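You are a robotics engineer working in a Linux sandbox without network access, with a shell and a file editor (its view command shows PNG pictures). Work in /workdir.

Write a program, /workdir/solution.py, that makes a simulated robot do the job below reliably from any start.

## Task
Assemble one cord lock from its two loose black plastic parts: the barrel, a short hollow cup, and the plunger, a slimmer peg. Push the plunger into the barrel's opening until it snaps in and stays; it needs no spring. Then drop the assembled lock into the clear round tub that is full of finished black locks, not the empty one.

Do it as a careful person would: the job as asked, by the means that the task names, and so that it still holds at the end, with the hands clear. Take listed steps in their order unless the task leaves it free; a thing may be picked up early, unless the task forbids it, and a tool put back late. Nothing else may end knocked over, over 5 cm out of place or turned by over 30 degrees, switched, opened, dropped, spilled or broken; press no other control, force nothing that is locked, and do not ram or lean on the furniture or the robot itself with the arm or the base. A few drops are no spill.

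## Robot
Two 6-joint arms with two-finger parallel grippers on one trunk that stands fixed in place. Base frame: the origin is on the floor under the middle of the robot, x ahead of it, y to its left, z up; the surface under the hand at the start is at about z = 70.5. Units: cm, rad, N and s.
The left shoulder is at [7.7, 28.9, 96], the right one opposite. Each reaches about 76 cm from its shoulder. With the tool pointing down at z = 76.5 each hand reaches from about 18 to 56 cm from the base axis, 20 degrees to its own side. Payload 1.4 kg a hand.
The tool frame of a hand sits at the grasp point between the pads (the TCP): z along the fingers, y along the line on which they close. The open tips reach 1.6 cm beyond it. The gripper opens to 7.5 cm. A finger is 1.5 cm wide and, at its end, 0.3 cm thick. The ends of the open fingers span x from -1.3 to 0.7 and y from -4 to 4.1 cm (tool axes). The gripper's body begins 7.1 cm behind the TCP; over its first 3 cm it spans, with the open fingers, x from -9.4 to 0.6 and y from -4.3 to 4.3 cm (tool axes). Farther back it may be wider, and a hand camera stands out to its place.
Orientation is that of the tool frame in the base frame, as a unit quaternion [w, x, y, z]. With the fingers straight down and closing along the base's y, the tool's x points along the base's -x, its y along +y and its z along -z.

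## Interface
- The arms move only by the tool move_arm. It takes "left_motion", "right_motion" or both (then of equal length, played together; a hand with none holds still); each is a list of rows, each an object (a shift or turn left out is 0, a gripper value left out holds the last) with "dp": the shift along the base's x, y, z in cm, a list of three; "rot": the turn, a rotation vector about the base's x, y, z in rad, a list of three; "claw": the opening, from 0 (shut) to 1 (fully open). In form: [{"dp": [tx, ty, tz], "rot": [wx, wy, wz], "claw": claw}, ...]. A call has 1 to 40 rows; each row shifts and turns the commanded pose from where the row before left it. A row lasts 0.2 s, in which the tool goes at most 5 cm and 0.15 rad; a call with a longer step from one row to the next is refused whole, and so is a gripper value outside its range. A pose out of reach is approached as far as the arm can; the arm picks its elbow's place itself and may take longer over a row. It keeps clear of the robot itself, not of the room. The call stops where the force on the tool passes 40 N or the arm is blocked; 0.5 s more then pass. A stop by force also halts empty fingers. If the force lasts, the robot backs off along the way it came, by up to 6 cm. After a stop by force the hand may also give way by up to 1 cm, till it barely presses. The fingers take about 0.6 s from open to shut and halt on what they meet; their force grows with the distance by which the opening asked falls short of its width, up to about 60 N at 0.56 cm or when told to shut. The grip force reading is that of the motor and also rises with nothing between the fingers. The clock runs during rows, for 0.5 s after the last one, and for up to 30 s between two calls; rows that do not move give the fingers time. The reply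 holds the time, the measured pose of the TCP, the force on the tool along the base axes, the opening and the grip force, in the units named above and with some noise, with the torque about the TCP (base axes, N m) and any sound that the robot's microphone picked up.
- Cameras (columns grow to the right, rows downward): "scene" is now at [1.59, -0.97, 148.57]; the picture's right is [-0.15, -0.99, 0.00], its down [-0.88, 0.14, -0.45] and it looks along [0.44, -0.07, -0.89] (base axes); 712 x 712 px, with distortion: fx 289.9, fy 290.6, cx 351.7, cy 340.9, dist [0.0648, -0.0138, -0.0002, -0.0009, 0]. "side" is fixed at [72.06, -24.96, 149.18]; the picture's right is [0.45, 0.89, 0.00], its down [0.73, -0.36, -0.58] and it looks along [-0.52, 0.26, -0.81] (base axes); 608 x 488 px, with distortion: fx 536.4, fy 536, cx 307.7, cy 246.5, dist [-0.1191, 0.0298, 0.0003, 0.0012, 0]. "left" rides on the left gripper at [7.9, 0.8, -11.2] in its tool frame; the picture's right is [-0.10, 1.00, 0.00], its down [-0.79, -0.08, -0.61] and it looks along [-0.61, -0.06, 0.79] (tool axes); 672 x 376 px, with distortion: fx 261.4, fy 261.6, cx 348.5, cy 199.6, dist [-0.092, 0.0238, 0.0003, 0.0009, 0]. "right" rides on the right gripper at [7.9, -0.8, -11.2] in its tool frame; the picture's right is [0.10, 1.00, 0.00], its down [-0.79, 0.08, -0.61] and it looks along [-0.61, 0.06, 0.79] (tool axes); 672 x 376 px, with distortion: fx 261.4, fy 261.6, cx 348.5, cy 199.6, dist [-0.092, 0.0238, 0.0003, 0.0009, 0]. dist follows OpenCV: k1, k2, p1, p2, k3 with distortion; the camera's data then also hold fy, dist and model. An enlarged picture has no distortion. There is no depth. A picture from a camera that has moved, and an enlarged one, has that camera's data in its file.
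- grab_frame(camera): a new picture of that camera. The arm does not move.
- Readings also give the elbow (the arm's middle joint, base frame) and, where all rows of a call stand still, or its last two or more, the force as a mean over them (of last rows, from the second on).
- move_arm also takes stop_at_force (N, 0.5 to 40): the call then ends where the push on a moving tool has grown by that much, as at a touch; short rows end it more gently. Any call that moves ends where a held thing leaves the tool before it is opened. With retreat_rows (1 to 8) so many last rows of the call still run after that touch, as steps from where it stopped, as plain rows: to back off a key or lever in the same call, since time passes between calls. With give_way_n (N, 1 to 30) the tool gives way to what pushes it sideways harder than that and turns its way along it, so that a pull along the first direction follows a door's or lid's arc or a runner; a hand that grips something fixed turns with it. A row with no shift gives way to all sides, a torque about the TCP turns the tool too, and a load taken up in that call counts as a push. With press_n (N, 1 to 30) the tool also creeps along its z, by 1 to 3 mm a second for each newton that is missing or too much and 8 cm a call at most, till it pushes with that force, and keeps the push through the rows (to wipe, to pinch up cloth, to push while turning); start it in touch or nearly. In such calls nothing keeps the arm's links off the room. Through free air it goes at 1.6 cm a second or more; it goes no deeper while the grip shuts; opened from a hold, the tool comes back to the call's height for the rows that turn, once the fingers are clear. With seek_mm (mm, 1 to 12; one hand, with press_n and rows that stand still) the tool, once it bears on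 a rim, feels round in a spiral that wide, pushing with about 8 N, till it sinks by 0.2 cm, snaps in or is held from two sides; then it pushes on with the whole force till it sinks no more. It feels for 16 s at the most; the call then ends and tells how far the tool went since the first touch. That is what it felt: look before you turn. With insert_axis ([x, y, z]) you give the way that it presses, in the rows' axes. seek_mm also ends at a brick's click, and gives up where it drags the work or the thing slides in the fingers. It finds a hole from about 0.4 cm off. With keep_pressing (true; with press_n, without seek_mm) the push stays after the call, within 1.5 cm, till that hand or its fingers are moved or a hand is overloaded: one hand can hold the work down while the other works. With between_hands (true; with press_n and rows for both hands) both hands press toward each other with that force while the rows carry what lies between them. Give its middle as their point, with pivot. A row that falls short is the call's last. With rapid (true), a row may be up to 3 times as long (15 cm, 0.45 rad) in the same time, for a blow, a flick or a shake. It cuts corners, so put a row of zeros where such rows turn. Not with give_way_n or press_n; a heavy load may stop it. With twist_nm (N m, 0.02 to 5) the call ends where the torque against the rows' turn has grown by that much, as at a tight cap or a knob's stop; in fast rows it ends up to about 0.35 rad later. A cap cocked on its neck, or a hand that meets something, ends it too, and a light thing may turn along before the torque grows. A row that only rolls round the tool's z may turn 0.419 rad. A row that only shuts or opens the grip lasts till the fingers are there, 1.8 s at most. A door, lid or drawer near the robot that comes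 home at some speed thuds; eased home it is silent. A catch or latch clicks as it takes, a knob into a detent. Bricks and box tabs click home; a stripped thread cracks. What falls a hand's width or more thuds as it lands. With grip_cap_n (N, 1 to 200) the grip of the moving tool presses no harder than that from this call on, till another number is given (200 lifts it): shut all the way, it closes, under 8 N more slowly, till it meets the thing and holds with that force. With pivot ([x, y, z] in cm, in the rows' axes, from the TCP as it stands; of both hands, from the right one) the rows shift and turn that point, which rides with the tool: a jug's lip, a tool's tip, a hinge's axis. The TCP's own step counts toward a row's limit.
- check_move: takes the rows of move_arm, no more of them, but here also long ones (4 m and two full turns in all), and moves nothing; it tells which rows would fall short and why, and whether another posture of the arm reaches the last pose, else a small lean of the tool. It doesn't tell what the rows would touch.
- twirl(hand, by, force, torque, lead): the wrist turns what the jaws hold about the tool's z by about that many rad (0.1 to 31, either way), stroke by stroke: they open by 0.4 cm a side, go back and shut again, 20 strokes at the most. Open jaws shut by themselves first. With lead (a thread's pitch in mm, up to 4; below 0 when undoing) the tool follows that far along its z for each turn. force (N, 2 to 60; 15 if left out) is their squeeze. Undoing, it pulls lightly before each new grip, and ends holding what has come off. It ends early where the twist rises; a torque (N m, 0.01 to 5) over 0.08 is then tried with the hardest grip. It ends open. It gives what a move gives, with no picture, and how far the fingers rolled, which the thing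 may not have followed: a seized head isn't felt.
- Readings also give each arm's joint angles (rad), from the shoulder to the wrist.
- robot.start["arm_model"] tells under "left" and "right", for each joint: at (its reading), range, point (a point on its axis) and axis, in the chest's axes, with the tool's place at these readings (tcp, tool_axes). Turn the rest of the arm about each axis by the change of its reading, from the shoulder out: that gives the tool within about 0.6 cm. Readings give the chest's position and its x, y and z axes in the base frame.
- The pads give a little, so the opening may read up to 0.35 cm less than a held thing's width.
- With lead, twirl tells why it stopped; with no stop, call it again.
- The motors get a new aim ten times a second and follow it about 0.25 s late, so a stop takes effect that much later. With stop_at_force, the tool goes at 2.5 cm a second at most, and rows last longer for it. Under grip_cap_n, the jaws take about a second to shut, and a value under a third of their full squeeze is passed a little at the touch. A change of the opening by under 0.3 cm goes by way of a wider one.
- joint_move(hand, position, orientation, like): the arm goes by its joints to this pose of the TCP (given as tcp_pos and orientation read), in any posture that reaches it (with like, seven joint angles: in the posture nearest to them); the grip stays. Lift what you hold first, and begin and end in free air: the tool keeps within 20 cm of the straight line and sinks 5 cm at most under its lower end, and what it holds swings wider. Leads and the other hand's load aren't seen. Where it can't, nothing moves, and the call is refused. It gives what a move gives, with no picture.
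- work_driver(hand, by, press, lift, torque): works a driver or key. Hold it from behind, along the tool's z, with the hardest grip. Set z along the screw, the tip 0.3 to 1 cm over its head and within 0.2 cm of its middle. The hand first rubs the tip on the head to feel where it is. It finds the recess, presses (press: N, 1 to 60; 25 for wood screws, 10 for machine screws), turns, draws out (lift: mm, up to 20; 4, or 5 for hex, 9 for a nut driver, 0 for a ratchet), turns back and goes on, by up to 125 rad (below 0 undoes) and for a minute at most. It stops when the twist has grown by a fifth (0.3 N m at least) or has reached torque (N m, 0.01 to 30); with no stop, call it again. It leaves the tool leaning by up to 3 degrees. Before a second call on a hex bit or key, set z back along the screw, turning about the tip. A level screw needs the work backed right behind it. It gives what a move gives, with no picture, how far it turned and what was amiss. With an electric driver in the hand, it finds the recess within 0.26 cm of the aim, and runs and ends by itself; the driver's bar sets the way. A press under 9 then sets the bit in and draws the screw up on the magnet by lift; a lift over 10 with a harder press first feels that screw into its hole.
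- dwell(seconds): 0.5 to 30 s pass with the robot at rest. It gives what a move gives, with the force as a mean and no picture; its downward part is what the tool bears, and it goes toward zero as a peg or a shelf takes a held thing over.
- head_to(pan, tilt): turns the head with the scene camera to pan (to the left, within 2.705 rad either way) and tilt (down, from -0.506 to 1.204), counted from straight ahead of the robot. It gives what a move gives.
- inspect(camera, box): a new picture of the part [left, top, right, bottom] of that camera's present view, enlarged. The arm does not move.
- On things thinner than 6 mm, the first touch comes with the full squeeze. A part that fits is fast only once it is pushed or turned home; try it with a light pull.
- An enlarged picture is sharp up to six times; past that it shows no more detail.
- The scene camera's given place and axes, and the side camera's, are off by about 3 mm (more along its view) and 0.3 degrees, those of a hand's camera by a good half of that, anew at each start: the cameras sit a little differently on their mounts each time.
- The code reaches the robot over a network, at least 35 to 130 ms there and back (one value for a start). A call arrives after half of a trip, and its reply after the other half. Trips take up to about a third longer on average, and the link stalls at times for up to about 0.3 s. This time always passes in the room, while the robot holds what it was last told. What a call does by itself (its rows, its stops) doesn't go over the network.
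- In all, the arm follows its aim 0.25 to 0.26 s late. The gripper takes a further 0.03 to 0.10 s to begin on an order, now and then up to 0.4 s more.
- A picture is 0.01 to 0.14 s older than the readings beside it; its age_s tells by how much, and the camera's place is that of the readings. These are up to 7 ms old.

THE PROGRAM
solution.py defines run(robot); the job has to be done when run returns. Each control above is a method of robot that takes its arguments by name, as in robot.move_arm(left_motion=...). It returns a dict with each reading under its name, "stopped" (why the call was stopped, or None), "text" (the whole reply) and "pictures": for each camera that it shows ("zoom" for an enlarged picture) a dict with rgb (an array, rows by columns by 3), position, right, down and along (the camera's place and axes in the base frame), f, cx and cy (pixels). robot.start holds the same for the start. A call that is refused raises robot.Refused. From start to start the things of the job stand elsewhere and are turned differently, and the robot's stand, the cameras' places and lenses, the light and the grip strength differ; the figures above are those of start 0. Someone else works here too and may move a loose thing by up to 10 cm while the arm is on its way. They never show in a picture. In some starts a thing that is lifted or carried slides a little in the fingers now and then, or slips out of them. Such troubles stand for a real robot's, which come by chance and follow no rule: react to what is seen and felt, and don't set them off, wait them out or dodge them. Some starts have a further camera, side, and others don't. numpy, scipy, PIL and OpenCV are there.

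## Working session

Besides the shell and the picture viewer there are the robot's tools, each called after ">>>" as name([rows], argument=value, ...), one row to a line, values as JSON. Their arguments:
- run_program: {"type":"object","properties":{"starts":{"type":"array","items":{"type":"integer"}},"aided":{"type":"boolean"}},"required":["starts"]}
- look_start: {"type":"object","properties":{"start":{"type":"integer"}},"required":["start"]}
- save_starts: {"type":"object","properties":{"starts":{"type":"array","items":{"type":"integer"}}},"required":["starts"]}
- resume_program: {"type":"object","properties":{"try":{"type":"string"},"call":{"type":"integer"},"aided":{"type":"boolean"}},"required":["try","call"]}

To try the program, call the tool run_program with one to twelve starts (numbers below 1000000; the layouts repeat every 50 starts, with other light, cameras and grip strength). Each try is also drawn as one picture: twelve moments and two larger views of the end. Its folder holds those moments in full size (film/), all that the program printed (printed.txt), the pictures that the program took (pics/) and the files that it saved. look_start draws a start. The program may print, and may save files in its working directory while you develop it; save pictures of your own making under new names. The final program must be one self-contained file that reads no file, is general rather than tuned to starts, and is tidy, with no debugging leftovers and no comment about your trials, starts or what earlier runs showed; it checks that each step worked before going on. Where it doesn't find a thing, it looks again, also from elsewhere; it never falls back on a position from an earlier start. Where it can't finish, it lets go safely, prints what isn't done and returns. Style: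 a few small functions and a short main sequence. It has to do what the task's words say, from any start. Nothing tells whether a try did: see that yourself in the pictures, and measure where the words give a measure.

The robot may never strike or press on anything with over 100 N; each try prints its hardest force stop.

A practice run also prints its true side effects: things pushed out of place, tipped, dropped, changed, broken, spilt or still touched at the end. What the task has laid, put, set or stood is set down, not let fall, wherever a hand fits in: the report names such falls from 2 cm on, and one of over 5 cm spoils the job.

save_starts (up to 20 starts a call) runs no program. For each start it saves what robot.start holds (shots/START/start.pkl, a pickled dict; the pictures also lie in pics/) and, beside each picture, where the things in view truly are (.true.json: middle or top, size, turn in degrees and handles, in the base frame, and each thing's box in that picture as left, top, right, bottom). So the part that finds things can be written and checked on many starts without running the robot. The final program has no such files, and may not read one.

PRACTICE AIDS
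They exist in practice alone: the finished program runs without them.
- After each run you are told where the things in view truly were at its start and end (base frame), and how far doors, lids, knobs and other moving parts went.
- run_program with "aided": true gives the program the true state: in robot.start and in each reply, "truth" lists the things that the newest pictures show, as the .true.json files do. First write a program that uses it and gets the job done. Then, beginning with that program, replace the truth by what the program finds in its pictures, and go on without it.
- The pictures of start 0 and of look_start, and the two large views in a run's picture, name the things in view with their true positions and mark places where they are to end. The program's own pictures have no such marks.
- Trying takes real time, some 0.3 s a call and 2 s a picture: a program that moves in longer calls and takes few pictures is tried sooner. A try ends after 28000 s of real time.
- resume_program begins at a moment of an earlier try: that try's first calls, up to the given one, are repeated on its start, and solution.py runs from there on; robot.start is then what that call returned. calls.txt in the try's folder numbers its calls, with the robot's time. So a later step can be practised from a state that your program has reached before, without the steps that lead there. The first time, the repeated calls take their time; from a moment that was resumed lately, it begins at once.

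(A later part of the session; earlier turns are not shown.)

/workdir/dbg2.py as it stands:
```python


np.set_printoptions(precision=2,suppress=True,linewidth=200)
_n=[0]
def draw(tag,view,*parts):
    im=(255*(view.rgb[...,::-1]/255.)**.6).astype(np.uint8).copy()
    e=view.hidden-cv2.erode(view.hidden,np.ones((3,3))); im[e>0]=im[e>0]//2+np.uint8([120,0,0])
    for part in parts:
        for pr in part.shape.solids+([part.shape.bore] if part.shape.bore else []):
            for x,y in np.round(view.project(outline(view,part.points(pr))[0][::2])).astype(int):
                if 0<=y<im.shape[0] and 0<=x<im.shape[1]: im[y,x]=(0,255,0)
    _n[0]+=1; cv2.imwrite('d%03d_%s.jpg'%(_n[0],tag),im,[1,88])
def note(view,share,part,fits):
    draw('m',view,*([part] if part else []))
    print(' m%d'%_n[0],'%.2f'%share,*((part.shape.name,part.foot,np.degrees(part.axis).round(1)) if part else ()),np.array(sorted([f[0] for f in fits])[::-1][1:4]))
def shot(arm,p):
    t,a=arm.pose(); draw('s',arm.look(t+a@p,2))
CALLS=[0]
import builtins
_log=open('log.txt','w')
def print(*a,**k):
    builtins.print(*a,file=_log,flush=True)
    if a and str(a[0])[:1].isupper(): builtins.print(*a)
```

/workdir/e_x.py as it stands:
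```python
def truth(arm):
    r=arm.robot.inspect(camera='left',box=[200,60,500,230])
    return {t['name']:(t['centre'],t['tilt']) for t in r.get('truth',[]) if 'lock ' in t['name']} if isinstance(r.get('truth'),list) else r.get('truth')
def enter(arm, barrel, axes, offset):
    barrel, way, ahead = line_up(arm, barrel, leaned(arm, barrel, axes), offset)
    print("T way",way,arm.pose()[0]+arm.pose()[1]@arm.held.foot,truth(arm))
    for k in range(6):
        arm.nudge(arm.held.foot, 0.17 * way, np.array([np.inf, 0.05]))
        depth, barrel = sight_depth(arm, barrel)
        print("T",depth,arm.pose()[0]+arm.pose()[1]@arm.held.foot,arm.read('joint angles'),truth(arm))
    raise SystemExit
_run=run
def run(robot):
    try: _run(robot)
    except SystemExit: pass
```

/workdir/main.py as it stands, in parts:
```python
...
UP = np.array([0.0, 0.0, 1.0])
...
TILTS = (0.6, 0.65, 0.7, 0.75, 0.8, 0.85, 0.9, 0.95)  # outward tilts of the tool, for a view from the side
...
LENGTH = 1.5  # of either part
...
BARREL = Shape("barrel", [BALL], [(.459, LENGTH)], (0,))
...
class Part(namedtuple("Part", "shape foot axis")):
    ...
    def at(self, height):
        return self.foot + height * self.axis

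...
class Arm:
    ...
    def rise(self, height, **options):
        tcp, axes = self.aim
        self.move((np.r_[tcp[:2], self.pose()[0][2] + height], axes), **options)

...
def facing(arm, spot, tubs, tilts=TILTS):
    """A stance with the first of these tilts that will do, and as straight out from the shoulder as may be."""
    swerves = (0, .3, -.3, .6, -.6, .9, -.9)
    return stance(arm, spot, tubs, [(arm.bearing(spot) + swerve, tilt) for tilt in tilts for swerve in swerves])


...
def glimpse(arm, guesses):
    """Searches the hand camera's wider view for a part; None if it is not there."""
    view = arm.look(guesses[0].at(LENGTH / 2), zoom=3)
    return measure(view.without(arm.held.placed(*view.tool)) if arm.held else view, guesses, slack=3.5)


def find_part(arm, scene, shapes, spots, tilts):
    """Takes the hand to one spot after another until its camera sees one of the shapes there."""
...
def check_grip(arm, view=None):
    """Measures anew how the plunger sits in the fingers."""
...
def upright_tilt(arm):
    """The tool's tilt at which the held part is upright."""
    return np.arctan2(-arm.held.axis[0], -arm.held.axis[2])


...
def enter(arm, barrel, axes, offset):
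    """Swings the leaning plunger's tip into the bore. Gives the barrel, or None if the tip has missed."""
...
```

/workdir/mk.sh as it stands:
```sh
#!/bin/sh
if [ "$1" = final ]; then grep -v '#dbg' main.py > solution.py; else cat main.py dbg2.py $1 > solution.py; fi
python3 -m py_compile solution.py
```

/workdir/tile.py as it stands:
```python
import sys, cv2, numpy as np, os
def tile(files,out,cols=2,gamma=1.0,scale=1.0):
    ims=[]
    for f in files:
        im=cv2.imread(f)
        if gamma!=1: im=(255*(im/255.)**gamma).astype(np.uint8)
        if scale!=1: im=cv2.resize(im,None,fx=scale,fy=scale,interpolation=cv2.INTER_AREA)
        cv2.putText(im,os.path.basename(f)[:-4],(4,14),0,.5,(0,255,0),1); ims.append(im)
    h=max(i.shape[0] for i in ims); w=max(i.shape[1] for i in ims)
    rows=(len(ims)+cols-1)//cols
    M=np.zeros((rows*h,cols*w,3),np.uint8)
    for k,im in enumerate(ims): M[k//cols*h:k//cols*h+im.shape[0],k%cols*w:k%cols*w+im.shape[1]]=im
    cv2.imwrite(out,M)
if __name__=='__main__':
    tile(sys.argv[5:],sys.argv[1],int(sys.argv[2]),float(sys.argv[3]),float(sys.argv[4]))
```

>>> run_program(starts=[138], aided=true)

```text
start 138: the program crashed; ended at 74 s after 81 calls; force stops 0; side effects: plunger is still touched; picture: runs/030_start138/film.png
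truly, at the start (base frame, cm): lock barrel middle [56.5, 7.3, 71.2], turned 7.0 degrees; tub of cord locks middle [41.7, -24.4, 73.8], turned -75.0 degrees; bag of springs middle [40.4, -45.2, 71.7]; empty clear tub middle [61.2, -20.5, 73.8], turned -90.0 degrees
truly, at the end (base frame, cm): lock barrel middle [56.5, 7.3, 71.2], turned 7.0 degrees; tub of cord locks middle [41.7, -24.4, 73.8], turned -75.0 degrees; lock plunger middle [56.7, 7.2, 73.0], turned -82.0 degrees; lock spring coils middle [55.6, 5.6, 70.7], slid to 0.0 (shut 0.0, open 0.7); lock spring middle [55.6, 5.1, 70.7], turned -178.0 degrees; lock spring coils middle [55.4, 3.6, 70.7], slid to 0.0 (shut 0.0, open 0.7); lock spring middle [55.9, 3.5, 70.7], turned -99.0 degrees; lock spring coils middle [57.6, 3.4, 70.7], slid to 0.0 (shut 0.0, open 0.7); lock spring middle [58.1, 3.5, 70.7], turned -72.0 degrees; lock spring middle [55.5, 12.2, 70.7], turned -162.0 degrees; lock spring coils middle [55.9, 2.6, 70.7], slid to 0.0 (shut 0.0, open 0.7); lock spring coils middle [57.6, 2.5, 70.7], slid to 0.0 (shut 0.0, open 0.7); lock spring coils middle [55.3, 12.7, 70.7], slid to 0.0 (shut 0.0, open 0.7); lock spring middle [56.1, 2.1, 70.7], turned -160.0 degrees; lock spring middle [54.4, 12.7, 70.7], turned -100.0 degrees; lock spring middle [57.7, 2.0, 70.7], turned -171.0 degrees
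truly, parts that move: tally count key slides from 0 (shut) to 2 (open) mm: -0 at the start, -0 to -0 on the way, -0 at the end; tally reset key slides from 0 (shut) to 2 (open) mm: -0 at the start, -0 to -0 on the way, -0 at the end; kitchen scale tare button slides from 0 (shut) to 2 (open) mm: -0 at the start, -0 to -0 on the way, -0 at the end; lock spring coils slides from 0 (shut) to 7 (open) mm: 0 at the start, 0 to 0 on the way, 0 at the end
Traceback (most recent call last):
  File "solution.py", line 957, in run
    try: _run(robot)
         ~~~~^^^^^^^
  File "solution.py", line 912, in run
    attempt(arm, scene, LOOKOUTS[searches % len(LOOKOUTS)])
    ~~~~~~~^^^^^^^^^^^^^^^^^^^^^^^^^^^^^^^^^^^^^^^^^^^^^^^^
  File "solution.py", line 883, in attempt
    assemble(arm, scene)
    ~~~~~~~~^^^^^^^^^^^^
  File "solution.py", line 837, in assemble
    entered = enter(arm, barrel, axes, offset)
  File "solution.py", line 949, in enter
    print("T way",way,arm.pose()[0]+arm.pose()[1]@arm.held.foot,truth(arm))
                                                                ~~~~~^^^^^
  File "solution.py", line 946, in truth
    return {t['name']:(t['centre'],t['tilt']) for t in r.get('truth',[]) if 'lock ' in t['name']} if isinstance(r.get('truth'),list) else r.get('truth')
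                                   ~^^^^^^^^
KeyError: 'tilt'
```

```bash
cd /workdir && sed -i "s/(t\['centre'\],t\['tilt'\]) for t in r.get('truth',\[\]) if 'lock ' in t\['name'\]/(t.get('centre'),t.get('tilt')) for t in r.get('truth',[]) if t['name'] in ('lock barrel','lock plunger')/" e_x.py && ./mk.sh e_x.py; grep -E "^entry" runs/030_start138/log.txt
```

```text
entry ahead 1.608 radial 0.402 side -0.069 calls 42 [ 1.28 -0.15  2.13]
entry ahead 0.127 radial -0.164 side -0.052 calls 46 [ 1.25 -0.15  2.16]
entry ahead 0.361 radial -0.054 side -0.006 calls 63 [ 1.28 -0.14  2.12]
```

>>> run_program(starts=[138], aided=true)

```text
start 138: the program ran to its end; ended at 81 s after 102 calls; force stops 0; side effects: plunger is still touched; picture: runs/031_start138/film.png
truly, at the start (base frame, cm): lock barrel middle [56.5, 7.3, 71.2], turned 7.0 degrees; tub of cord locks middle [41.7, -24.4, 73.8], turned -75.0 degrees; bag of springs middle [40.4, -45.2, 71.7]; empty clear tub middle [61.2, -20.5, 73.8], turned -90.0 degrees
truly, at the end (base frame, cm): lock barrel middle [55.7, 7.6, 71.3], turned 7.0 degrees; tub of cord locks middle [41.7, -24.4, 73.8], turned -75.0 degrees; lock plunger middle [55.6, 7.6, 72.2], turned -82.0 degrees; lock spring coils middle [55.6, 5.6, 70.7], slid to 0.0 (shut 0.0, open 0.7); lock spring middle [55.6, 5.1, 70.7], turned -178.0 degrees; lock spring coils middle [55.4, 3.6, 70.7], slid to 0.0 (shut 0.0, open 0.7); lock spring middle [55.5, 12.2, 70.7], turned -162.0 degrees; lock spring middle [55.9, 3.5, 70.7], turned -99.0 degrees; lock spring coils middle [55.3, 12.7, 70.7], slid to 0.0 (shut 0.0, open 0.7); lock spring middle [54.4, 12.7, 70.7], turned -100.0 degrees; lock spring coils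 middle [53.9, 12.7, 70.7], slid to 0.0 (shut 0.0, open 0.7); lock spring coils middle [57.6, 3.4, 70.7], slid to 0.0 (shut 0.0, open 0.7); lock spring middle [58.1, 3.5, 70.7], turned -72.0 degrees; lock spring coils middle [55.9, 2.6, 70.7], slid to 0.0 (shut 0.0, open 0.7); lock spring middle [53.1, 13.1, 70.7], turned 161.0 degrees; lock spring middle [54.7, 13.4, 70.7], turned 169.0 degrees
truly, parts that move: tally count key slides from 0 (shut) to 2 (open) mm: -0 at the start, -0 to -0 on the way, -0 at the end; tally reset key slides from 0 (shut) to 2 (open) mm: -0 at the start, -0 to -0 on the way, -0 at the end; kitchen scale tare button slides from 0 (shut) to 2 (open) mm: -0 at the start, -0 to -0 on the way, -0 at the end; lock spring coils slides from 0 (shut) to 7 (open) mm: 0 at the start, 0 to 0 on the way, 0 at the end
T way [-0.71  0.32 -0.63] [56.91  6.85 72.19] {'lock barrel': ([56.5, 7.3, 71.2], 0), 'lock plunger': ([56.7, 7.2, 73.0], 11)}
T -0.21817113864488213 [56.76  6.86 72.08] [ 0.42  0.91  0.    1.76 -0.41  1.55  0.01] {'lock barrel': ([56.5, 7.3, 71.2], 0), 'lock plunger': ([56.6, 7.2, 72.9], 10)}
T 0.0355066021381969 [56.5   7.02 71.85] [ 0.42  0.91  0.    1.76 -0.39  1.55  0.01] {'lock barrel': ([56.5, 7.3, 71.2], 0), 'lock plunger': ([56.3, 7.3, 72.8], 10)}
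T 0.16859863741319137 [56.37  7.06 71.74] [ 0.42  0.91  0.    1.76 -0.38  1.55  0.01] {'lock barrel': ([56.3, 7.3, 71.2], 0), 'lock plunger': ([56.2, 7.4, 72.6], 9)}
T 0.3535854571818806 [56.13  7.26 71.56] [ 0.41  0.91  0.    1.76 -0.37  1.55  0.01] {'lock barrel': ([56.0, 7.4, 71.2], 0), 'lock plunger': ([55.9, 7.5, 72.4], 8)}
T 0.5327643896422534 [55.89  7.32 71.34] [ 0.42  0.91  0.    1.76 -0.36  1.55  0.01] {'lock barrel': ([55.8, 7.6, 71.3], 2), 'lock plunger': ([55.7, 7.6, 72.3], 8)}
T 0.5807583056103365 [55.75  7.29 71.29] [ 0.42  0.91  0.    1.76 -0.35  1.55  0.01] {'lock barrel': ([55.7, 7.6, 71.3], 2), 'lock plunger': ([55.6, 7.6, 72.2], 7)}
```

```bash
cd /workdir && cat > e_x.py <<'EOF'
def truth(arm):
    r=arm.robot.inspect(camera='left',box=[200,60,500,230])
    d={t['name']:t for t in r.get('truth',[])}
    b,p=d.get('lock barrel'),d.get('lock plunger')
    if not b or not p: return list(d)
    return 'dz %.1f dr %.1f tilt %s'%(p['centre'][2]-b['centre'][2],np.hypot(p['centre'][0]-b['centre'][0],p['centre'][1]-b['centre'][1]),b.get('tilt'))
def assemble(arm, scene):
    check_grip(arm)
    barrel = find_part(arm, scene, [BARREL], scene.wide + scene.slim, (np.clip(upright_tilt(arm), 0.4, 0.95),) + TILTS)
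    for offset in (0.2, 0.4, 0.6, -0.1, -0.2):
        axes = facing(arm, barrel.at(LENGTH / 2), scene.tubs, [upright_tilt(arm)])
        try:
            entered = enter(arm, barrel, axes, offset)
            print("result",offset,entered is not None,truth(arm))
            arm.rise(4, step=0.7)
            check_grip(arm)
            barrel = glimpse(arm, [entered or barrel])
        except Setback as e:
            print('result',offset,e); break
        if barrel is None: break
    raise SystemExit
_run=run
def run(robot):
    try: _run(robot)
    except SystemExit: pass
EOF
./mk.sh e_x.py
```

```text
(no output)
```

>>> run_program(starts=[138,9,20,28,29,30,31,133], aided=true)

```text
start 138: the program ran to its end; ended at 245 s after 353 calls; force stops 0; side effects: plunger is still touched; picture: runs/032_start138/film.png
truly, at the start (base frame, cm): lock barrel middle [56.5, 7.3, 71.2], turned 7.0 degrees; tub of cord locks middle [41.7, -24.4, 73.8], turned -75.0 degrees; bag of springs middle [40.4, -45.2, 71.7]; empty clear tub middle [61.2, -20.5, 73.8], turned -90.0 degrees
truly, at the end (base frame, cm): lock barrel middle [52.1, 9.1, 71.3], turned 17.0 degrees; tub of cord locks middle [41.7, -24.4, 73.8], turned -75.0 degrees; lock plunger middle [51.4, 9.4, 76.0], turned -84.0 degrees; lock spring coils middle [47.7, 10.4, 70.7], slid to 0.0 (shut 0.0, open 0.7); lock spring middle [47.2, 10.3, 70.7], turned 110.0 degrees; lock spring middle [53.1, 13.1, 70.7], turned 161.0 degrees; lock spring coils middle [53.9, 12.7, 70.7], slid to 0.0 (shut 0.0, open 0.7); lock spring coils middle [53.3, 13.5, 70.7], slid to 0.0 (shut 0.0, open 0.7); lock spring middle [54.4, 12.7, 70.7], turned -100.0 degrees; lock spring middle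 [55.5, 12.2, 70.7], turned -162.0 degrees; lock spring middle [54.0, 13.9, 70.7], turned -150.0 degrees; lock spring coils middle [55.3, 12.7, 70.7], slid to 0.0 (shut 0.0, open 0.7); lock spring middle [54.7, 13.4, 70.7], turned 169.0 degrees; lock spring coils middle [53.7, 14.3, 70.7], slid to 0.0 (shut 0.0, open 0.7); lock spring coils middle [54.8, 13.9, 70.7], slid to 0.0 (shut 0.0, open 0.7); lock spring coils middle [55.6, 5.6, 70.7], slid to 0.0 (shut 0.0, open 0.7)
truly, parts that move: tally count key slides from 0 (shut) to 2 (open) mm: -0 at the start, -0 to -0 on the way, -0 at the end; tally reset key slides from 0 (shut) to 2 (open) mm: -0 at the start, -0 to -0 on the way, -0 at the end; kitchen scale tare button slides from 0 (shut) to 2 (open) mm: -0 at the start, -0 to -0 on the way, -0 at the end; lock spring coils slides from 0 (shut) to 7 (open) mm: 0 at the start, 0 to 0 on the way, 0 at the end

start 9: the program ran to its end; ended at 163 s after 190 calls; force stops 0; side effects: plunger is still touched; picture: runs/032_start9/film.png
truly, at the start (base frame, cm): lock barrel middle [36.0, 9.6, 71.2], turned -129.0 degrees; tub of cord locks middle [38.6, -12.1, 73.8], turned 90.0 degrees; empty clear tub middle [61.2, -20.5, 73.8], turned -90.0 degrees; lock plunger middle [59.5, -5.0, 71.2], turned -90.0 degrees; bag of springs middle [40.4, -45.2, 71.7]
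truly, at the end (base frame, cm): lock barrel middle [31.6, 12.0, 71.2], turned -131.0 degrees; tub of cord locks middle [38.6, -12.1, 73.8], turned 90.0 degrees; lock plunger middle [31.4, 12.0, 76.1], turned -93.0 degrees; lock spring middle [47.2, 10.3, 70.7], turned 110.0 degrees; lock spring coils middle [47.7, 10.4, 70.7], slid to 0.0 (shut 0.0, open 0.7); bag of springs middle [40.4, -45.2, 71.7]; tally count key middle [45.6, -67.7, 72.6], slid to -0.0 (shut 0.0, open 0.2); tally counter middle [47.0, -68.5, 71.5], turned -90.0 degrees; empty clear tub middle [61.2, -20.5, 73.8], turned -90.0 degrees
truly, parts that move: tally count key slides from 0 (shut) to 2 (open) mm: -0 at the start, -0 to -0 on the way, -0 at the end; tally reset key slides from 0 (shut) to 2 (open) mm: -0 at the start, -0 to -0 on the way, -0 at the end; kitchen scale tare button slides from 0 (shut) to 2 (open) mm: -0 at the start, -0 to -0 on the way, -0 at the end; lock spring coils slides from 0 (shut) to 7 (open) mm: 0 at the start, 0 to 0 on the way, 0 at the end

start 20: the program ran to its end; ended at 142 s after 188 calls; force stops 0; side effects: plunger is still touched; picture: runs/032_start20/film.png
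truly, at the start (base frame, cm): lock barrel middle [60.2, 8.4, 71.2], turned 85.0 degrees; tub of cord locks middle [39.1, -9.5, 73.8], turned 145.0 degrees; bag of springs middle [40.4, -40.2, 71.7]; empty clear tub middle [61.2, -15.5, 73.8], turned -90.0 degrees; lock plunger middle [59.5, 0.0, 71.2], turned -90.0 degrees
truly, at the end (base frame, cm): lock barrel middle [53.9, 9.9, 71.2], turned 71.0 degrees; tub of cord locks middle [39.1, -9.5, 73.8], turned 145.0 degrees; lock plunger middle [53.7, 10.0, 75.2], turned -87.0 degrees; lock spring coils middle [53.0, 10.4, 70.7], slid to 0.0 (shut 0.0, open 0.7); lock spring middle [53.3, 10.8, 70.7], turned -49.0 degrees; lock spring middle [55.1, 10.7, 70.7], turned -178.0 degrees; lock spring coils middle [54.1, 8.4, 70.7], slid to 0.0 (shut 0.0, open 0.7); lock spring coils middle [55.1, 11.2, 70.7], slid to 0.0 (shut 0.0, open 0.7); lock spring middle [54.6, 8.4, 70.7], turned -87.0 degrees; lock spring coils middle [55.9, 7.6, 70.7], slid to 0.0 (shut 0.0, open 0.7); lock spring middle [55.1, 6.7, 70.7], turned 43.0 degrees; lock spring middle [56.1, 7.1, 70.7], turned -160.0 degrees; lock spring coils middle [55.4, 6.3, 70.7], slid to 0.0 (shut 0.0, open 0.7); lock spring coils middle [57.5, 7.4, 70.7], slid to 0.0 (shut 0.0, open 0.7); lock spring middle [57.1, 6.7, 70.7], turned -16.0 degrees; lock spring coils middle [56.9, 6.2, 70.7], slid to 0.0 (shut 0.0, open 0.7)
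truly, parts that move: tally count key slides from 0 (shut) to 2 (open) mm: -0 at the start, -0 to -0 on the way, -0 at the end; tally reset key slides from 0 (shut) to 2 (open) mm: -0 at the start, -0 to -0 on the way, -0 at the end; kitchen scale tare button slides from 0 (shut) to 2 (open) mm: -0 at the start, -0 to -0 on the way, -0 at the end; lock spring coils slides from 0 (shut) to 7 (open) mm: 0 at the start, 0 to 0 on the way, 0 at the end

start 28: the program ran to its end; ended at 78 s after 88 calls; force stops 0; side effects: plunger is still touched; picture: runs/032_start28/film.png
truly, at the start (base frame, cm): lock barrel middle [38.1, 3.6, 71.2], turned -98.0 degrees; tub of cord locks middle [43.7, -10.0, 73.8], turned 125.0 degrees; bag of springs middle [40.4, -40.2, 71.7]; lock plunger middle [59.5, 0.0, 71.2], turned -90.0 degrees; empty clear tub middle [61.2, -15.5, 73.8], turned -90.0 degrees
truly, at the end (base frame, cm): lock barrel middle [40.7, 9.1, 71.3], turned -49.0 degrees; tub of cord locks middle [43.7, -10.0, 73.8], turned 125.0 degrees; lock plunger middle [35.2, 6.3, 76.0], turned -102.0 degrees; lock spring coils middle [42.9, 2.4, 70.7], slid to 0.0 (shut 0.0, open 0.7); lock spring middle [43.4, 2.5, 70.7], turned -77.0 degrees; lock spring coils middle [42.9, 1.1, 70.7], slid to 0.0 (shut 0.0, open 0.7); lock spring coils middle [43.3, 1.7, 70.7], slid to 0.0 (shut 0.0, open 0.7); lock spring middle [43.4, 1.0, 70.7], turned -108.0 degrees; lock spring middle [43.8, 1.6, 70.7], turned -103.0 degrees; lock spring middle [55.1, 6.7, 70.7], turned 43.0 degrees; lock spring coils middle [55.4, 6.3, 70.7], slid to 0.0 (shut 0.0, open 0.7); lock spring coils middle [55.9, 7.6, 70.7], slid to 0.0 (shut 0.0, open 0.7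); lock spring middle [56.1, 7.2, 70.7], turned -160.0 degrees; lock spring coils middle [56.9, 6.2, 70.7], slid to 0.0 (shut 0.0, open 0.7); lock spring middle [57.0, 6.7, 70.7], turned -16.0 degrees; lock spring middle [57.7, 7.0, 70.7], turned -171.0 degrees
truly, parts that move: tally count key slides from 0 (shut) to 2 (open) mm: -0 at the start, -0 to -0 on the way, -0 at the end; tally reset key slides from 0 (shut) to 2 (open) mm: -0 at the start, -0 to -0 on the way, -0 at the end; kitchen scale tare button slides from 0 (shut) to 2 (open) mm: -0 at the start, -0 to -0 on the way, -0 at the end; lock spring coils slides from 0 (shut) to 7 (open) mm: 0 at the start, 0 to 0 on the way, 0 at the end

start 29: the program ran to its end; ended at 152 s after 199 calls; force stops 0; side effects: plunger is still touched; picture: runs/032_start29/film.png
truly, at the start (base frame, cm): lock barrel middle [44.0, 4.3, 71.2], turned -108.0 degrees; tub of cord locks middle [38.8, -17.1, 73.8], turned -161.0 degrees; bag of springs middle [35.4, -40.2, 71.7]; empty clear tub middle [56.2, -15.5, 73.8], turned -90.0 degrees; lock plunger middle [54.5, 0.0, 71.2], turned -90.0 degrees; kitchen scale tare button middle [56.9, -39.0, 72.4], slid to -0.0 (shut 0.0, open 0.2)
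truly, at the end (base frame, cm): lock barrel middle [38.3, 8.7, 71.2], turned -108.0 degrees; tub of cord locks middle [38.8, -17.1, 73.8], turned -161.0 degrees; lock plunger middle [38.1, 8.8, 75.6], turned -94.0 degrees; lock spring middle [38.4, 2.5, 70.7], turned -77.0 degrees; lock spring coils middle [37.9, 2.3, 70.7], slid to 0.0 (shut 0.0, open 0.7); lock spring coils middle [38.3, 1.7, 70.7], slid to 0.0 (shut 0.0, open 0.7); lock spring middle [38.8, 1.6, 70.7], turned -103.0 degrees; lock spring coils middle [37.9, 1.1, 70.7], slid to 0.0 (shut 0.0, open 0.7); lock spring middle [38.4, 0.9, 70.7], turned -108.0 degrees; lock spring middle [50.1, 6.7, 70.7], turned 43.0 degrees; lock spring coils middle [50.4, 8.6, 70.7], slid to 0.0 (shut 0.0, open 0.7); lock spring middle [50.6, 10.1, 70.7], turned -178.0 degrees; lock spring coils middle [50.4, 6.3, 70.7], slid to 0.0 (shut 0.0, open 0.7); lock spring coils middle [50.6, 10.6, 70.7], slid to 0.0 (shut 0.0, open 0.7); lock spring middle [50.9, 8.5, 70.7], turned -99.0 degrees; lock spring coils middle [50.9, 7.6, 70.7], slid to 0.0 (shut 0.0, open 0.7)
truly, parts that move: kitchen scale tare button slides from 0 (shut) to 2 (open) mm: -0 at the start, -0 to -0 on the way, -0 at the end; tally count key slides from 0 (shut) to 2 (open) mm: -0 at the start, -0 to -0 on the way, -0 at the end; tally reset key slides from 0 (shut) to 2 (open) mm: -0 at the start, -0 to -0 on the way, -0 at the end; lock spring coils slides from 0 (shut) to 7 (open) mm: 0 at the start, 0 to 0 on the way, 0 at the end

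start 30: the program ran to its end; ended at 126 s after 165 calls; force stops 0; side effects: plunger is still touched; picture: runs/032_start30/film.png
truly, at the start (base frame, cm): lock barrel middle [47.1, 4.1, 71.2], turned -146.0 degrees; tub of cord locks middle [40.4, -10.7, 73.8], turned 70.0 degrees; bag of springs middle [40.4, -35.2, 71.7]; empty clear tub middle [61.2, -10.5, 73.8], turned -90.0 degrees; kitchen scale tare button middle [61.9, -34.0, 72.4], slid to -0.0 (shut 0.0, open 0.2); lock plunger middle [59.5, 5.0, 71.2], turned -90.0 degrees; kitchen scale middle [70.5, -28.5, 71.4], turned -90.0 degrees
truly, at the end (base frame, cm): lock barrel middle [42.2, 7.3, 71.2], turned -151.0 degrees; tub of cord locks middle [40.4, -10.7, 73.8], turned 70.0 degrees; lock plunger middle [41.9, 7.5, 75.6], turned -101.0 degrees; lock spring middle [41.4, 8.0, 70.7], turned -89.0 degrees; lock spring coils middle [40.9, 8.0, 70.7], slid to 0.0 (shut 0.0, open 0.7); lock spring coils middle [42.6, 8.3, 70.7], slid to 0.0 (shut 0.0, open 0.7); lock spring coils middle [41.8, 6.2, 70.7], slid to 0.0 (shut 0.0, open 0.7); lock spring middle [43.1, 8.2, 70.7], turned -97.0 degrees; lock spring middle [42.3, 6.0, 70.7], turned -108.0 degrees; empty clear tub middle [61.2, -10.5, 73.8], turned -90.0 degrees; tally count key middle [45.6, -57.7, 72.6], slid to -0.0 (shut 0.0, open 0.2); bag of springs middle [40.4, -35.2, 71.7]; tally counter middle [47.0, -58.5, 71.5], turned -90.0 degrees
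truly, parts that move: kitchen scale tare button slides from 0 (shut) to 2 (open) mm: -0 at the start, -0 to -0 on the way, -0 at the end; tally count key slides from 0 (shut) to 2 (open) mm: -0 at the start, -0 to -0 on the way, -0 at the end; tally reset key slides from 0 (shut) to 2 (open) mm: -0 at the start, -0 to -0 on the way, -0 at the end; lock spring coils slides from 0 (shut) to 7 (open) mm: 0 at the start, 0 to 0 on the way, 0 at the end

start 31: the program ran to its end; ended at 129 s after 176 calls; force stops 0; side effects: plunger is still touched; picture: runs/032_start31/film.png
truly, at the start (base frame, cm): lock barrel middle [48.1, 4.9, 71.2], turned -115.0 degrees; tub of cord locks middle [36.1, -14.9, 73.8], turned 152.0 degrees; bag of springs middle [40.4, -40.2, 71.7]; empty clear tub middle [61.2, -15.5, 73.8], turned -90.0 degrees; lock plunger middle [59.5, 0.0, 71.2], turned -90.0 degrees
truly, at the end (base frame, cm): lock barrel middle [42.7, 8.1, 71.2], turned -110.0 degrees; tub of cord locks middle [36.1, -14.9, 73.8], turned 152.0 degrees; lock plunger middle [42.5, 8.2, 75.3], turned -95.0 degrees; lock spring middle [43.4, 2.5, 70.7], turned -77.0 degrees; lock spring coils middle [42.9, 2.3, 70.7], slid to 0.0 (shut 0.0, open 0.7); lock spring coils middle [43.3, 1.7, 70.7], slid to 0.0 (shut 0.0, open 0.7); lock spring middle [43.8, 1.6, 70.7], turned -103.0 degrees; lock spring coils middle [42.9, 1.1, 70.7], slid to 0.0 (shut 0.0, open 0.7); lock spring middle [43.4, 0.9, 70.7], turned -108.0 degrees; lock spring middle [55.1, 6.7, 70.7], turned 43.0 degrees; lock spring coils middle [55.4, 8.6, 70.7], slid to 0.0 (shut 0.0, open 0.7); lock spring coils middle [55.4, 6.3, 70.7], slid to 0.0 (shut 0.0, open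 0.7); lock spring middle [55.6, 10.1, 70.7], turned -178.0 degrees; lock spring coils middle [55.6, 10.6, 70.7], slid to 0.0 (shut 0.0, open 0.7); lock spring middle [55.9, 8.5, 70.7], turned -99.0 degrees; lock spring coils middle [55.9, 7.6, 70.7], slid to 0.0 (shut 0.0, open 0.7)
truly, parts that move: tally count key slides from 0 (shut) to 2 (open) mm: -0 at the start, -0 to -0 on the way, -0 at the end; tally reset key slides from 0 (shut) to 2 (open) mm: -0 at the start, -0 to -0 on the way, -0 at the end; kitchen scale tare button slides from 0 (shut) to 2 (open) mm: -0 at the start, -0 to -0 on the way, -0 at the end; lock spring coils slides from 0 (shut) to 7 (open) mm: 0 at the start, 0 to 0 on the way, 0 at the end

start 133: the program ran to its end; ended at 127 s after 159 calls; force stops 0; side effects: plunger is still touched; picture: runs/032_start133/film.png
truly, at the start (base frame, cm): lock barrel middle [50.9, 8.6, 71.2], turned -80.0 degrees; tub of cord locks middle [41.5, -10.1, 73.8], turned -173.0 degrees; bag of springs middle [40.4, -40.2, 71.7]; empty clear tub middle [61.2, -15.5, 73.8], turned -90.0 degrees; lock plunger middle [59.5, 0.0, 71.2], turned -90.0 degrees
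truly, at the end (base frame, cm): lock barrel middle [45.8, 11.1, 71.2], turned -80.0 degrees; tub of cord locks middle [41.5, -10.1, 73.8], turned -173.0 degrees; lock plunger middle [45.6, 11.2, 75.7], turned -90.0 degrees; lock spring middle [47.2, 15.3, 70.7], turned 110.0 degrees; lock spring coils middle [47.7, 15.4, 70.7], slid to 0.0 (shut 0.0, open 0.7); lock spring coils middle [55.6, 10.6, 70.7], slid to 0.0 (shut 0.0, open 0.7); lock spring middle [55.6, 10.1, 70.7], turned -178.0 degrees; lock spring coils middle [55.4, 8.6, 70.7], slid to 0.0 (shut 0.0, open 0.7); lock spring middle [55.1, 6.7, 70.7], turned 43.0 degrees; lock spring middle [55.9, 8.5, 70.7], turned -99.0 degrees; lock spring coils middle [55.9, 7.6, 70.7], slid to 0.0 (shut 0.0, open 0.7); lock spring coils middle [55.4, 6.3, 70.7], slid to 0.0 (shut 0.0, open 0.7); lock spring middle [56.1, 7.1, 70.7], turned -160.0 degrees; lock spring middle [55.5, 17.2, 70.7], turned -162.0 degrees; lock spring middle [57.1, 6.7, 70.7], turned -16.0 degrees; lock spring coils middle [57.6, 8.4, 70.7], slid to 0.0 (shut 0.0, open 0.7)
truly, parts that move: tally count key slides from 0 (shut) to 2 (open) mm: -0 at the start, -0 to -0 on the way, -0 at the end; tally reset key slides from 0 (shut) to 2 (open) mm: -0 at the start, -0 to -0 on the way, -0 at the end; kitchen scale tare button slides from 0 (shut) to 2 (open) mm: -0 at the start, -0 to -0 on the way, -0 at the end; lock spring coils slides from 0 (shut) to 7 (open) mm: 0 at the start, 0 to 0 on the way, 0 at the end
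```

```bash
cd /workdir && for d in runs/032_*; do echo "$(basename $d) "; grep -E "^entry|^depth|^result" $d/log.txt | awk '/^entry/{e=$3" "$5" "$7; n++} /^depth/{s=s" | "$2" "$4" a"$10} /^result/{print "  ",$0,"  n"n,e,s; s="";n=0}'; done
```

```text
032_start133 
   result 0.2 True dz 0.9 dr 0.2 tilt 10   n4 0.441 0.070 -0.014  | 0.656 -0.157 a8.4
   result 0.4 True dz 0.9 dr 0.1 tilt 7   n3 0.208 -0.035 -0.020  | 0.084 0.131 a10.1 | 0.303 -0.075 a9.2 | 0.609 -0.079 a8.6
   result 0.6 False dz 1.5 dr 0.5 tilt 2   n2 0.201 -0.006 0.011  | -0.071 0.503 a12.5
   result -0.1 True dz 0.9 dr 0.1 tilt 4   n2 0.382 0.093 0.013  | 0.600 -0.120 a7.4
   result -0.2 True dz 1.0 dr 0.1 tilt 3   n3 0.248 0.073 -0.004  | 0.586 -0.067 a6.5
032_start138 
   result 0.2 True dz 1.0 dr 0.3 tilt 14   n7 0.421 -0.064 -0.038  | 0.073 0.187 a10.2 | 0.638 -0.291 a8.6
   result 0.4 True dz 1.0 dr 0.1 tilt 4   n3 0.432 -0.047 0.016  | 0.062 0.319 a9.3 | 0.620 -0.254 a7.5
   result 0.6 False dz 1.5 dr 0.4 tilt 2   n3 0.075 -0.070 0.039  | -0.047 0.426 a11.6
   result -0.1 True dz 1.0 dr 0.1 tilt 3   n6 0.544 -0.047 -0.017  | 0.623 -0.298 a8.4
   result -0.2 True dz 1.3 dr 0.8 tilt 54   n34 0.147 -0.026 0.020  | 0.468 -0.566 a6.6
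032_start20 
   result 0.2 False dz 1.5 dr 0.3 tilt 2   n6 0.338 0.023 -0.029  | -0.055 0.125 a8.6
   result 0.4 False dz 1.5 dr 0.4 tilt 2   n10 0.123 -0.054 -0.038  | -0.048 0.326 a11.4
   result 0.6 False dz 1.5 dr 0.5 tilt 2   n2 0.221 -0.007 0.030  | -0.108 0.514 a12.8
   result -0.1 True dz 1.1 dr 0.1 tilt 6   n4 0.435 -0.053 -0.039  | 0.467 -0.135 a6.1
   result -0.2 True dz 0.9 dr 0.0 tilt 0   n2 0.173 0.002 -0.018  | 0.553 -0.122 a5.3
032_start28 
   result 0.2 True dz 0.9 dr 0.2 tilt 8   n3 0.353 -0.026 0.011  | 0.679 -0.418 a6.3
   result 0.4 False dz 1.2 dr 0.4 tilt 10   n2 0.549 -0.013 0.025  | 0.023 0.099 a11.9 | 0.076 0.237 a13.1 | 0.184 0.113 a13.5
032_start29 
   result 0.2 False dz 1.5 dr 0.4 tilt 2   n12 0.253 -0.032 0.037  | -0.136 0.331 a7.7
   result 0.4 True dz 1.1 dr 0.1 tilt 0   n5 0.581 -0.011 0.021  | 0.048 0.023 a9.0 | 0.388 -0.261 a7.6 | 0.524 -0.260 a6.6
   result 0.6 False dz 1.1 dr 1.1 tilt 0   n4 0.444 -0.079 0.009  | -0.092 1.111 a6.3
   result -0.1 True dz 1.0 dr 0.1 tilt 3   n6 0.340 0.068 0.039  | 0.640 -0.335 a6.6
   result -0.2 True dz 0.9 dr 0.1 tilt 0   n2 0.593 0.078 0.001  | 0.557 -0.165 a5.8
032_start30 
   result 0.2 True dz 1.0 dr 0.1 tilt 12   n2 0.535 0.000 0.005  | 0.642 -0.223 a6.1
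   result 0.4 False dz 1.3 dr 0.1 tilt 0   n5 0.375 0.007 -0.018  | 0.035 0.031 a8.3 | 0.056 -0.003 a8.2 | 0.297 -0.229 a7.5
   result 0.6 False dz 1.4 dr 0.6 tilt 6   n9 0.395 -0.073 -0.009  | -0.070 0.426 a14.0
   result -0.1 True dz 0.9 dr 0.1 tilt 8   n5 0.355 -0.017 -0.030  | 0.659 -0.267 a6.6
   result -0.2 True dz 0.9 dr 0.2 tilt 7   n4 0.252 -0.057 -0.023  | 0.659 -0.346 a7.3
032_start31 
   result 0.2 False dz 1.5 dr 0.3 tilt 3   n4 0.485 -0.041 -0.030  | 0.037 0.013 a10.8
   result 0.4 True dz 0.9 dr 0.3 tilt 9   n5 0.432 0.015 0.031  | 0.110 0.042 a9.8 | 0.669 -0.475 a8.1
   result 0.6 False dz 1.4 dr 0.6 tilt 7   n5 0.337 -0.032 -0.032  | -0.035 0.402 a12.9
   result -0.1 True dz 0.9 dr 0.1 tilt 7   n4 0.484 0.024 -0.035  | 0.655 -0.464 a7.5
   result -0.2 True dz 0.9 dr 0.2 tilt 7   n12 0.450 0.017 -0.028  | 0.645 -0.349 a6.4
032_start9 
   result 0.2 True dz 1.0 dr 0.0 tilt 3   n3 0.392 0.002 0.020  | 0.121 -0.250 a7.3 | 0.650 -0.617 a5.5
   result 0.4 False dz 1.4 dr 0.4 tilt 5   n2 0.501 -0.055 0.015  | 0.005 -0.002 a10.1 | 0.027 0.144 a10.8 | 0.034 0.223 a12.0
   result 0.6 False dz 1.5 dr 0.5 tilt 4   n3 0.293 -0.010 -0.001  | -0.056 0.175 a12.3
   result -0.1 True dz 0.9 dr 0.2 tilt 8   n4 0.337 -0.012 -0.027  | 0.140 -0.248 a8.7 | 0.677 -0.550 a7.3
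   result -0.2 True dz 0.9 dr 0.1 tilt 2   n8 0.438 0.040 -0.020  | 0.616 -0.603 a5.0
```

```bash
cd /workdir && ls runs/029_start136/film; R=runs/029_start136; ls $R/d*s.jpg; grep -n "" $R/calls.txt | tail -12 | tr '\n' ' '
```

```text
00_0s.png
01_11s.png
02_23s.png
03_28s.png
04_39s.png
05_50s.png
06_60s.png
07_71s.png
08_82s.png
09_88s.png
10_99s.png
11_105s.png
runs/029_start136/d024_s.jpg
98:98 88.4 s inspect 99:99 92.4 s move_arm 100:100 92.5 s grab_frame 101:101 92.6 s inspect 102:102 94.0 s move_arm 103:103 95.5 s move_arm 104:104 95.6 s inspect 105:105 97.4 s move_arm 106:106 99.3 s move_arm 107:107 104.5 s move_arm 108:108 104.5 s grab_frame 109:109 104.6 s inspect 
```

View /workdir/runs/029_start136/pics/119_zoom.png

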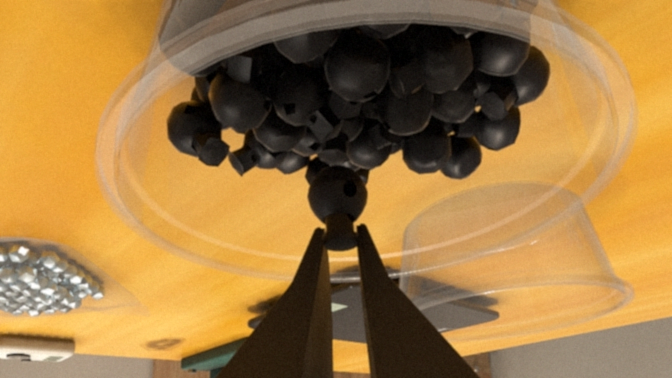

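```bash
cd /workdir && cat > e_x.py <<'EOF'
def tr(r):
    return [(t['name'][5:],t.get('centre'),t.get('tilt')) for t in r.get('truth',[]) if t['name'] in ('lock barrel','lock plunger')]
def run(robot):
    def pic(tag):
        r=robot.inspect(camera='left',box=[170,30,510,220]); cv2.imwrite('r_%s.jpg'%tag,(255*(r['pictures']['zoom']['rgb'][...,::-1]/255.)**.6).astype(np.uint8)); print('T',tag,tr(r))
    pic('0')
    r=robot.move_arm(left_motion=[{'claw':0.93/7.5+0.15}]+[{'dp':[0,0,0]}]*4); print('T',r['text'][:600])
    pic('1')
    axes=Rotation.from_quat(np.roll(r['left_orientation'],-1)).as_matrix()
    for k in range(4):
        r=robot.move_arm(left_motion=[{'dp':((-3.5*axes[:,2]+2*UP)/4).tolist()}]); print('T',r['left_gripper_width'],r.get('heard'))
        pic(str(k+2))
EOF
./mk.sh e_x.py
```

```text
(no output)
```

>>> resume_program(try="029_start136", call=104, aided=true)

```text
start 136: the program ran to its end; ended at 101 s after 11 calls; force stops 0; side effects: spilled 3 ml or g; something was spilt; picture: runs/033_start136/film.png
truly, at the start (base frame, cm): lock barrel middle [44.3, 20.6, 71.2], turned -40.0 degrees; tub of cord locks middle [43.2, -5.5, 73.8], turned -81.0 degrees; bag of springs middle [40.4, -35.2, 71.7]; empty clear tub middle [61.2, -10.5, 73.8], turned -90.0 degrees; lock plunger middle [59.5, 5.0, 71.2], turned -90.0 degrees; kitchen scale tare button middle [61.9, -34.0, 72.4], slid to -0.0 (shut 0.0, open 0.2)
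truly, at the end (base frame, cm): lock barrel middle [44.9, -5.6, 75.2], turned 68.0 degrees; tub of cord locks middle [43.2, -5.5, 73.8], turned -81.0 degrees; lock plunger middle [44.2, -5.8, 75.5], turned -39.0 degrees; empty clear tub middle [61.2, -10.5, 73.8], turned -90.0 degrees; bag of springs middle [40.4, -35.2, 71.7]; tally count key middle [45.6, -57.7, 72.6], slid to -0.0 (shut 0.0, open 0.2); tally reset key middle [46.8, -59.9, 72.6], slid to -0.0 (shut 0.0, open 0.2); tally counter middle [47.0, -58.5, 71.5], turned -90.0 degrees; kitchen scale tare button middle [61.9, -34.0, 72.4], slid to -0.0 (shut 0.0, open 0.2); kitchen scale middle [70.5, -28.5, 71.4], turned -90.0 degrees
truly, parts that move: kitchen scale tare button slides from 0 (shut) to 2 (open) mm: -0 at the start, -0 to -0 on the way, -0 at the end; tally count key slides from 0 (shut) to 2 (open) mm: -0 at the start, -0 to -0 on the way, -0 at the end; tally reset key slides from 0 (shut) to 2 (open) mm: -0 at the start, -0 to -0 on the way, -0 at the end
T 0 [('barrel', [42.6, -6.0, 76.7], 0), ('plunger', [42.6, -6.0, 77.5], 0)]
T time_s: 97.5
left_tcp_pos: [42.97, -5.42, 78.53]
left_orientation: [0.275, 0.361, 0.886, -0.099]
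left_wrist_force: [-1.4, 0.4, 1.0]
left_mean force: [-0.53, 0.25, 1.81]
left_moment: [0.07, 0.02, 0.03]
left_gripper_width: 2.03
left_grip_force: 0.0
left_joint angles: [0.771, 0.773, 0.0, 1.623, 0.152, 1.592, -0.01]
left_elbow: [20.71, 15.72, 114.9]
right_tcp_pos: [21.9, -50.04, 98.36]
right_orientation: [0.043, 0.437, 0.898, -0.023]
right_wrist_force: [0.2, -0.5, -0.6]
right_mean force: [0.55, -0.65, -0.01]
right_moment: [-0.03, -0.01, -0.03]
right_gripper_width: 7.5
right_grip_force: 0.2
right_j
T 1 [('barrel', [40.3, -4.6, 84.0], 47), ('plunger', [40.5, -5.1, 84.6], 47)]
T 2.03 None
T 2 [('barrel', [42.6, -6.1, 78.8], 141), ('plunger', [43.1, -6.0, 78.2], 141)]
T 2.03 None
T 3 [('barrel', [42.6, -6.1, 80.8], 140), ('plunger', [43.1, -6.0, 80.1], 140)]
T 2.03 None
T 4 [('barrel', [42.1, -5.6, 81.7], 141), ('plunger', [42.6, -5.5, 81.0], 141)]
T 2.03 None
T 5 [('barrel', [44.9, -5.6, 75.3], 76), ('plunger', [44.2, -5.8, 75.5], 76)]
```

```bash
cd /workdir && R=runs/033_start136; python3 tile.py v/a.png 2 1 1 $R/r_*.jpg; cat $R/printed.txt | head -40 | cut -c1-200; grep -l -i spil runs/*/printed.txt runs/*/*.txt 2>/dev/null | head
```

```text
T 0 [('barrel', [42.6, -6.0, 76.7], 0), ('plunger', [42.6, -6.0, 77.5], 0)]
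T time_s: 97.5
left_tcp_pos: [42.97, -5.42, 78.53]
left_orientation: [0.275, 0.361, 0.886, -0.099]
left_wrist_force: [-1.4, 0.4, 1.0]
left_mean force: [-0.53, 0.25, 1.81]
left_moment: [0.07, 0.02, 0.03]
left_gripper_width: 2.03
left_grip_force: 0.0
left_joint angles: [0.771, 0.773, 0.0, 1.623, 0.152, 1.592, -0.01]
left_elbow: [20.71, 15.72, 114.9]
right_tcp_pos: [21.9, -50.04, 98.36]
right_orientation: [0.043, 0.437, 0.898, -0.023]
right_wrist_force: [0.2, -0.5, -0.6]
right_mean force: [0.55, -0.65, -0.01]
right_moment: [-0.03, -0.01, -0.03]
right_gripper_width: 7.5
right_grip_force: 0.2
right_j
T 1 [('barrel', [40.3, -4.6, 84.0], 47), ('plunger', [40.5, -5.1, 84.6], 47)]
T 2.03 None
T 2 [('barrel', [42.6, -6.1, 78.8], 141), ('plunger', [43.1, -6.0, 78.2], 141)]
T 2.03 None
T 3 [('barrel', [42.6, -6.1, 80.8], 140), ('plunger', [43.1, -6.0, 80.1], 140)]
T 2.03 None
T 4 [('barrel', [42.1, -5.6, 81.7], 141), ('plunger', [42.6, -5.5, 81.0], 141)]
T 2.03 None
T 5 [('barrel', [44.9, -5.6, 75.3], 76), ('plunger', [44.2, -5.8, 75.5], 76)]
```

View /workdir/v/a.png

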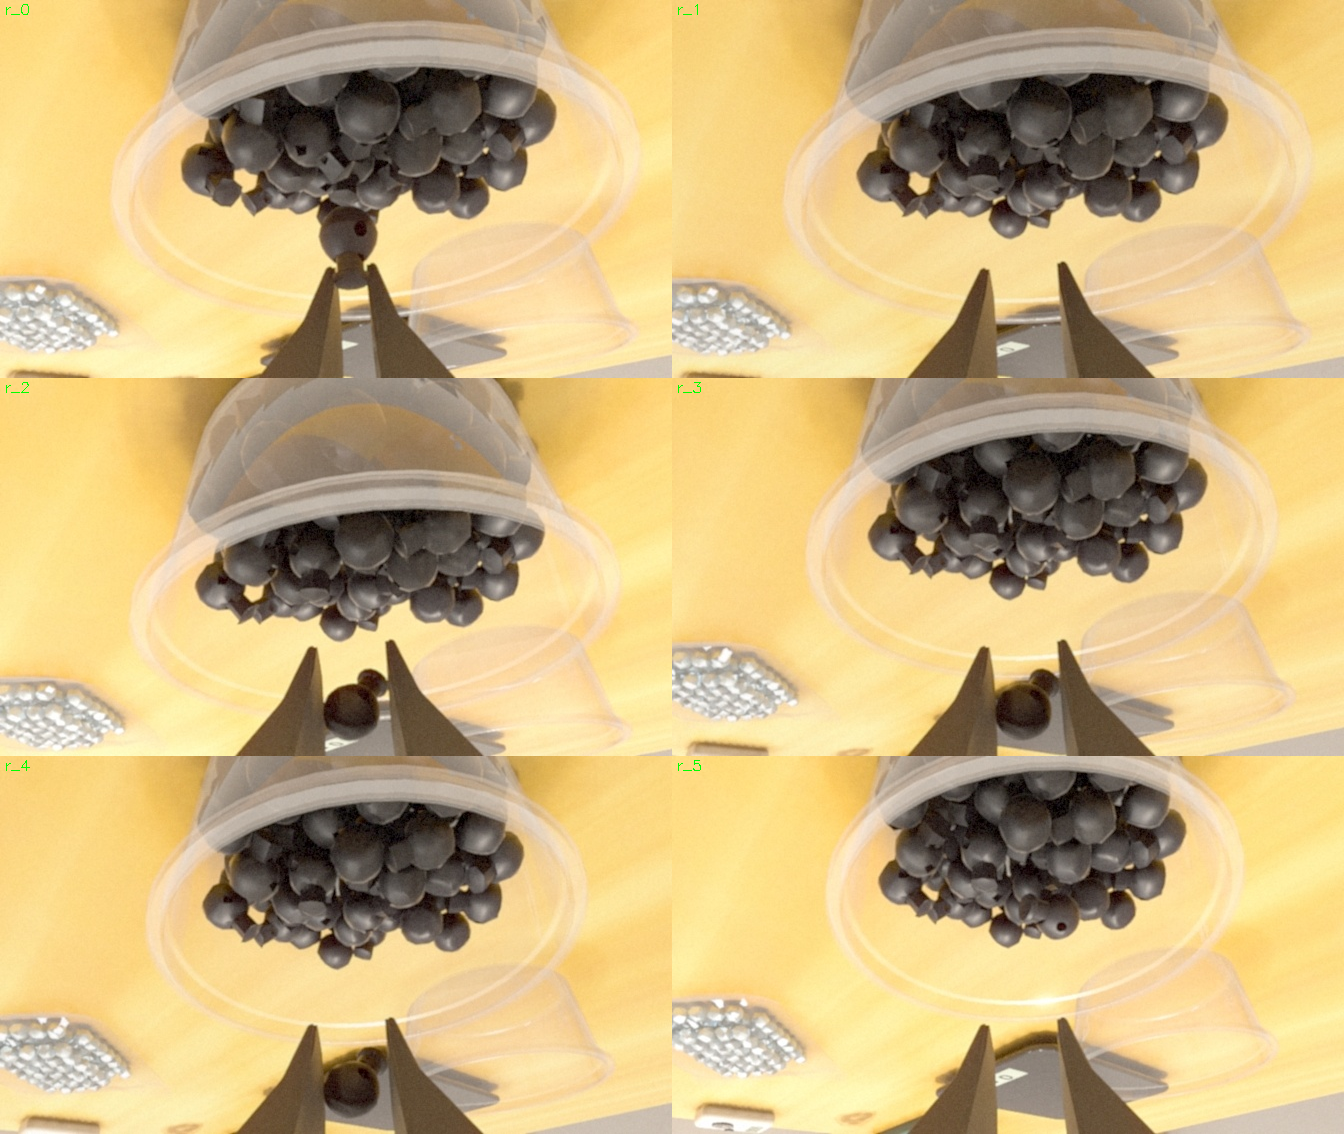

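```bash
cd /workdir && cat > e_x.py <<'EOF'
def tr(r):
    return [(t.get('centre'),t.get('tilt')) for t in r.get('truth',[]) if t['name'] in ('lock barrel',)]
def run(robot):
    def pic(tag):
        r=robot.inspect(camera='left',box=[250,40,430,150]); cv2.imwrite('r_%s.jpg'%tag,(255*(r['pictures']['zoom']['rgb'][...,::-1]/255.)**.5).astype(np.uint8)); print('T',tag,r.get('time_s'),tr(r))
    pic('00')
    r=robot.move_arm(left_motion=[{'claw':0.93/7.5+0.15}]); print('T',r['time_s'],r.get('heard'))
    for k in range(1,24):
        pic('%02d'%k)
    r=robot.inspect(camera='scene',box=[200,200,560,560])
    print('T',[(t['name'],t.get('centre')) for t in r['truth'] if 'spring' not in t['name']])
EOF
./mk.sh e_x.py
```

```text
(no output)
```

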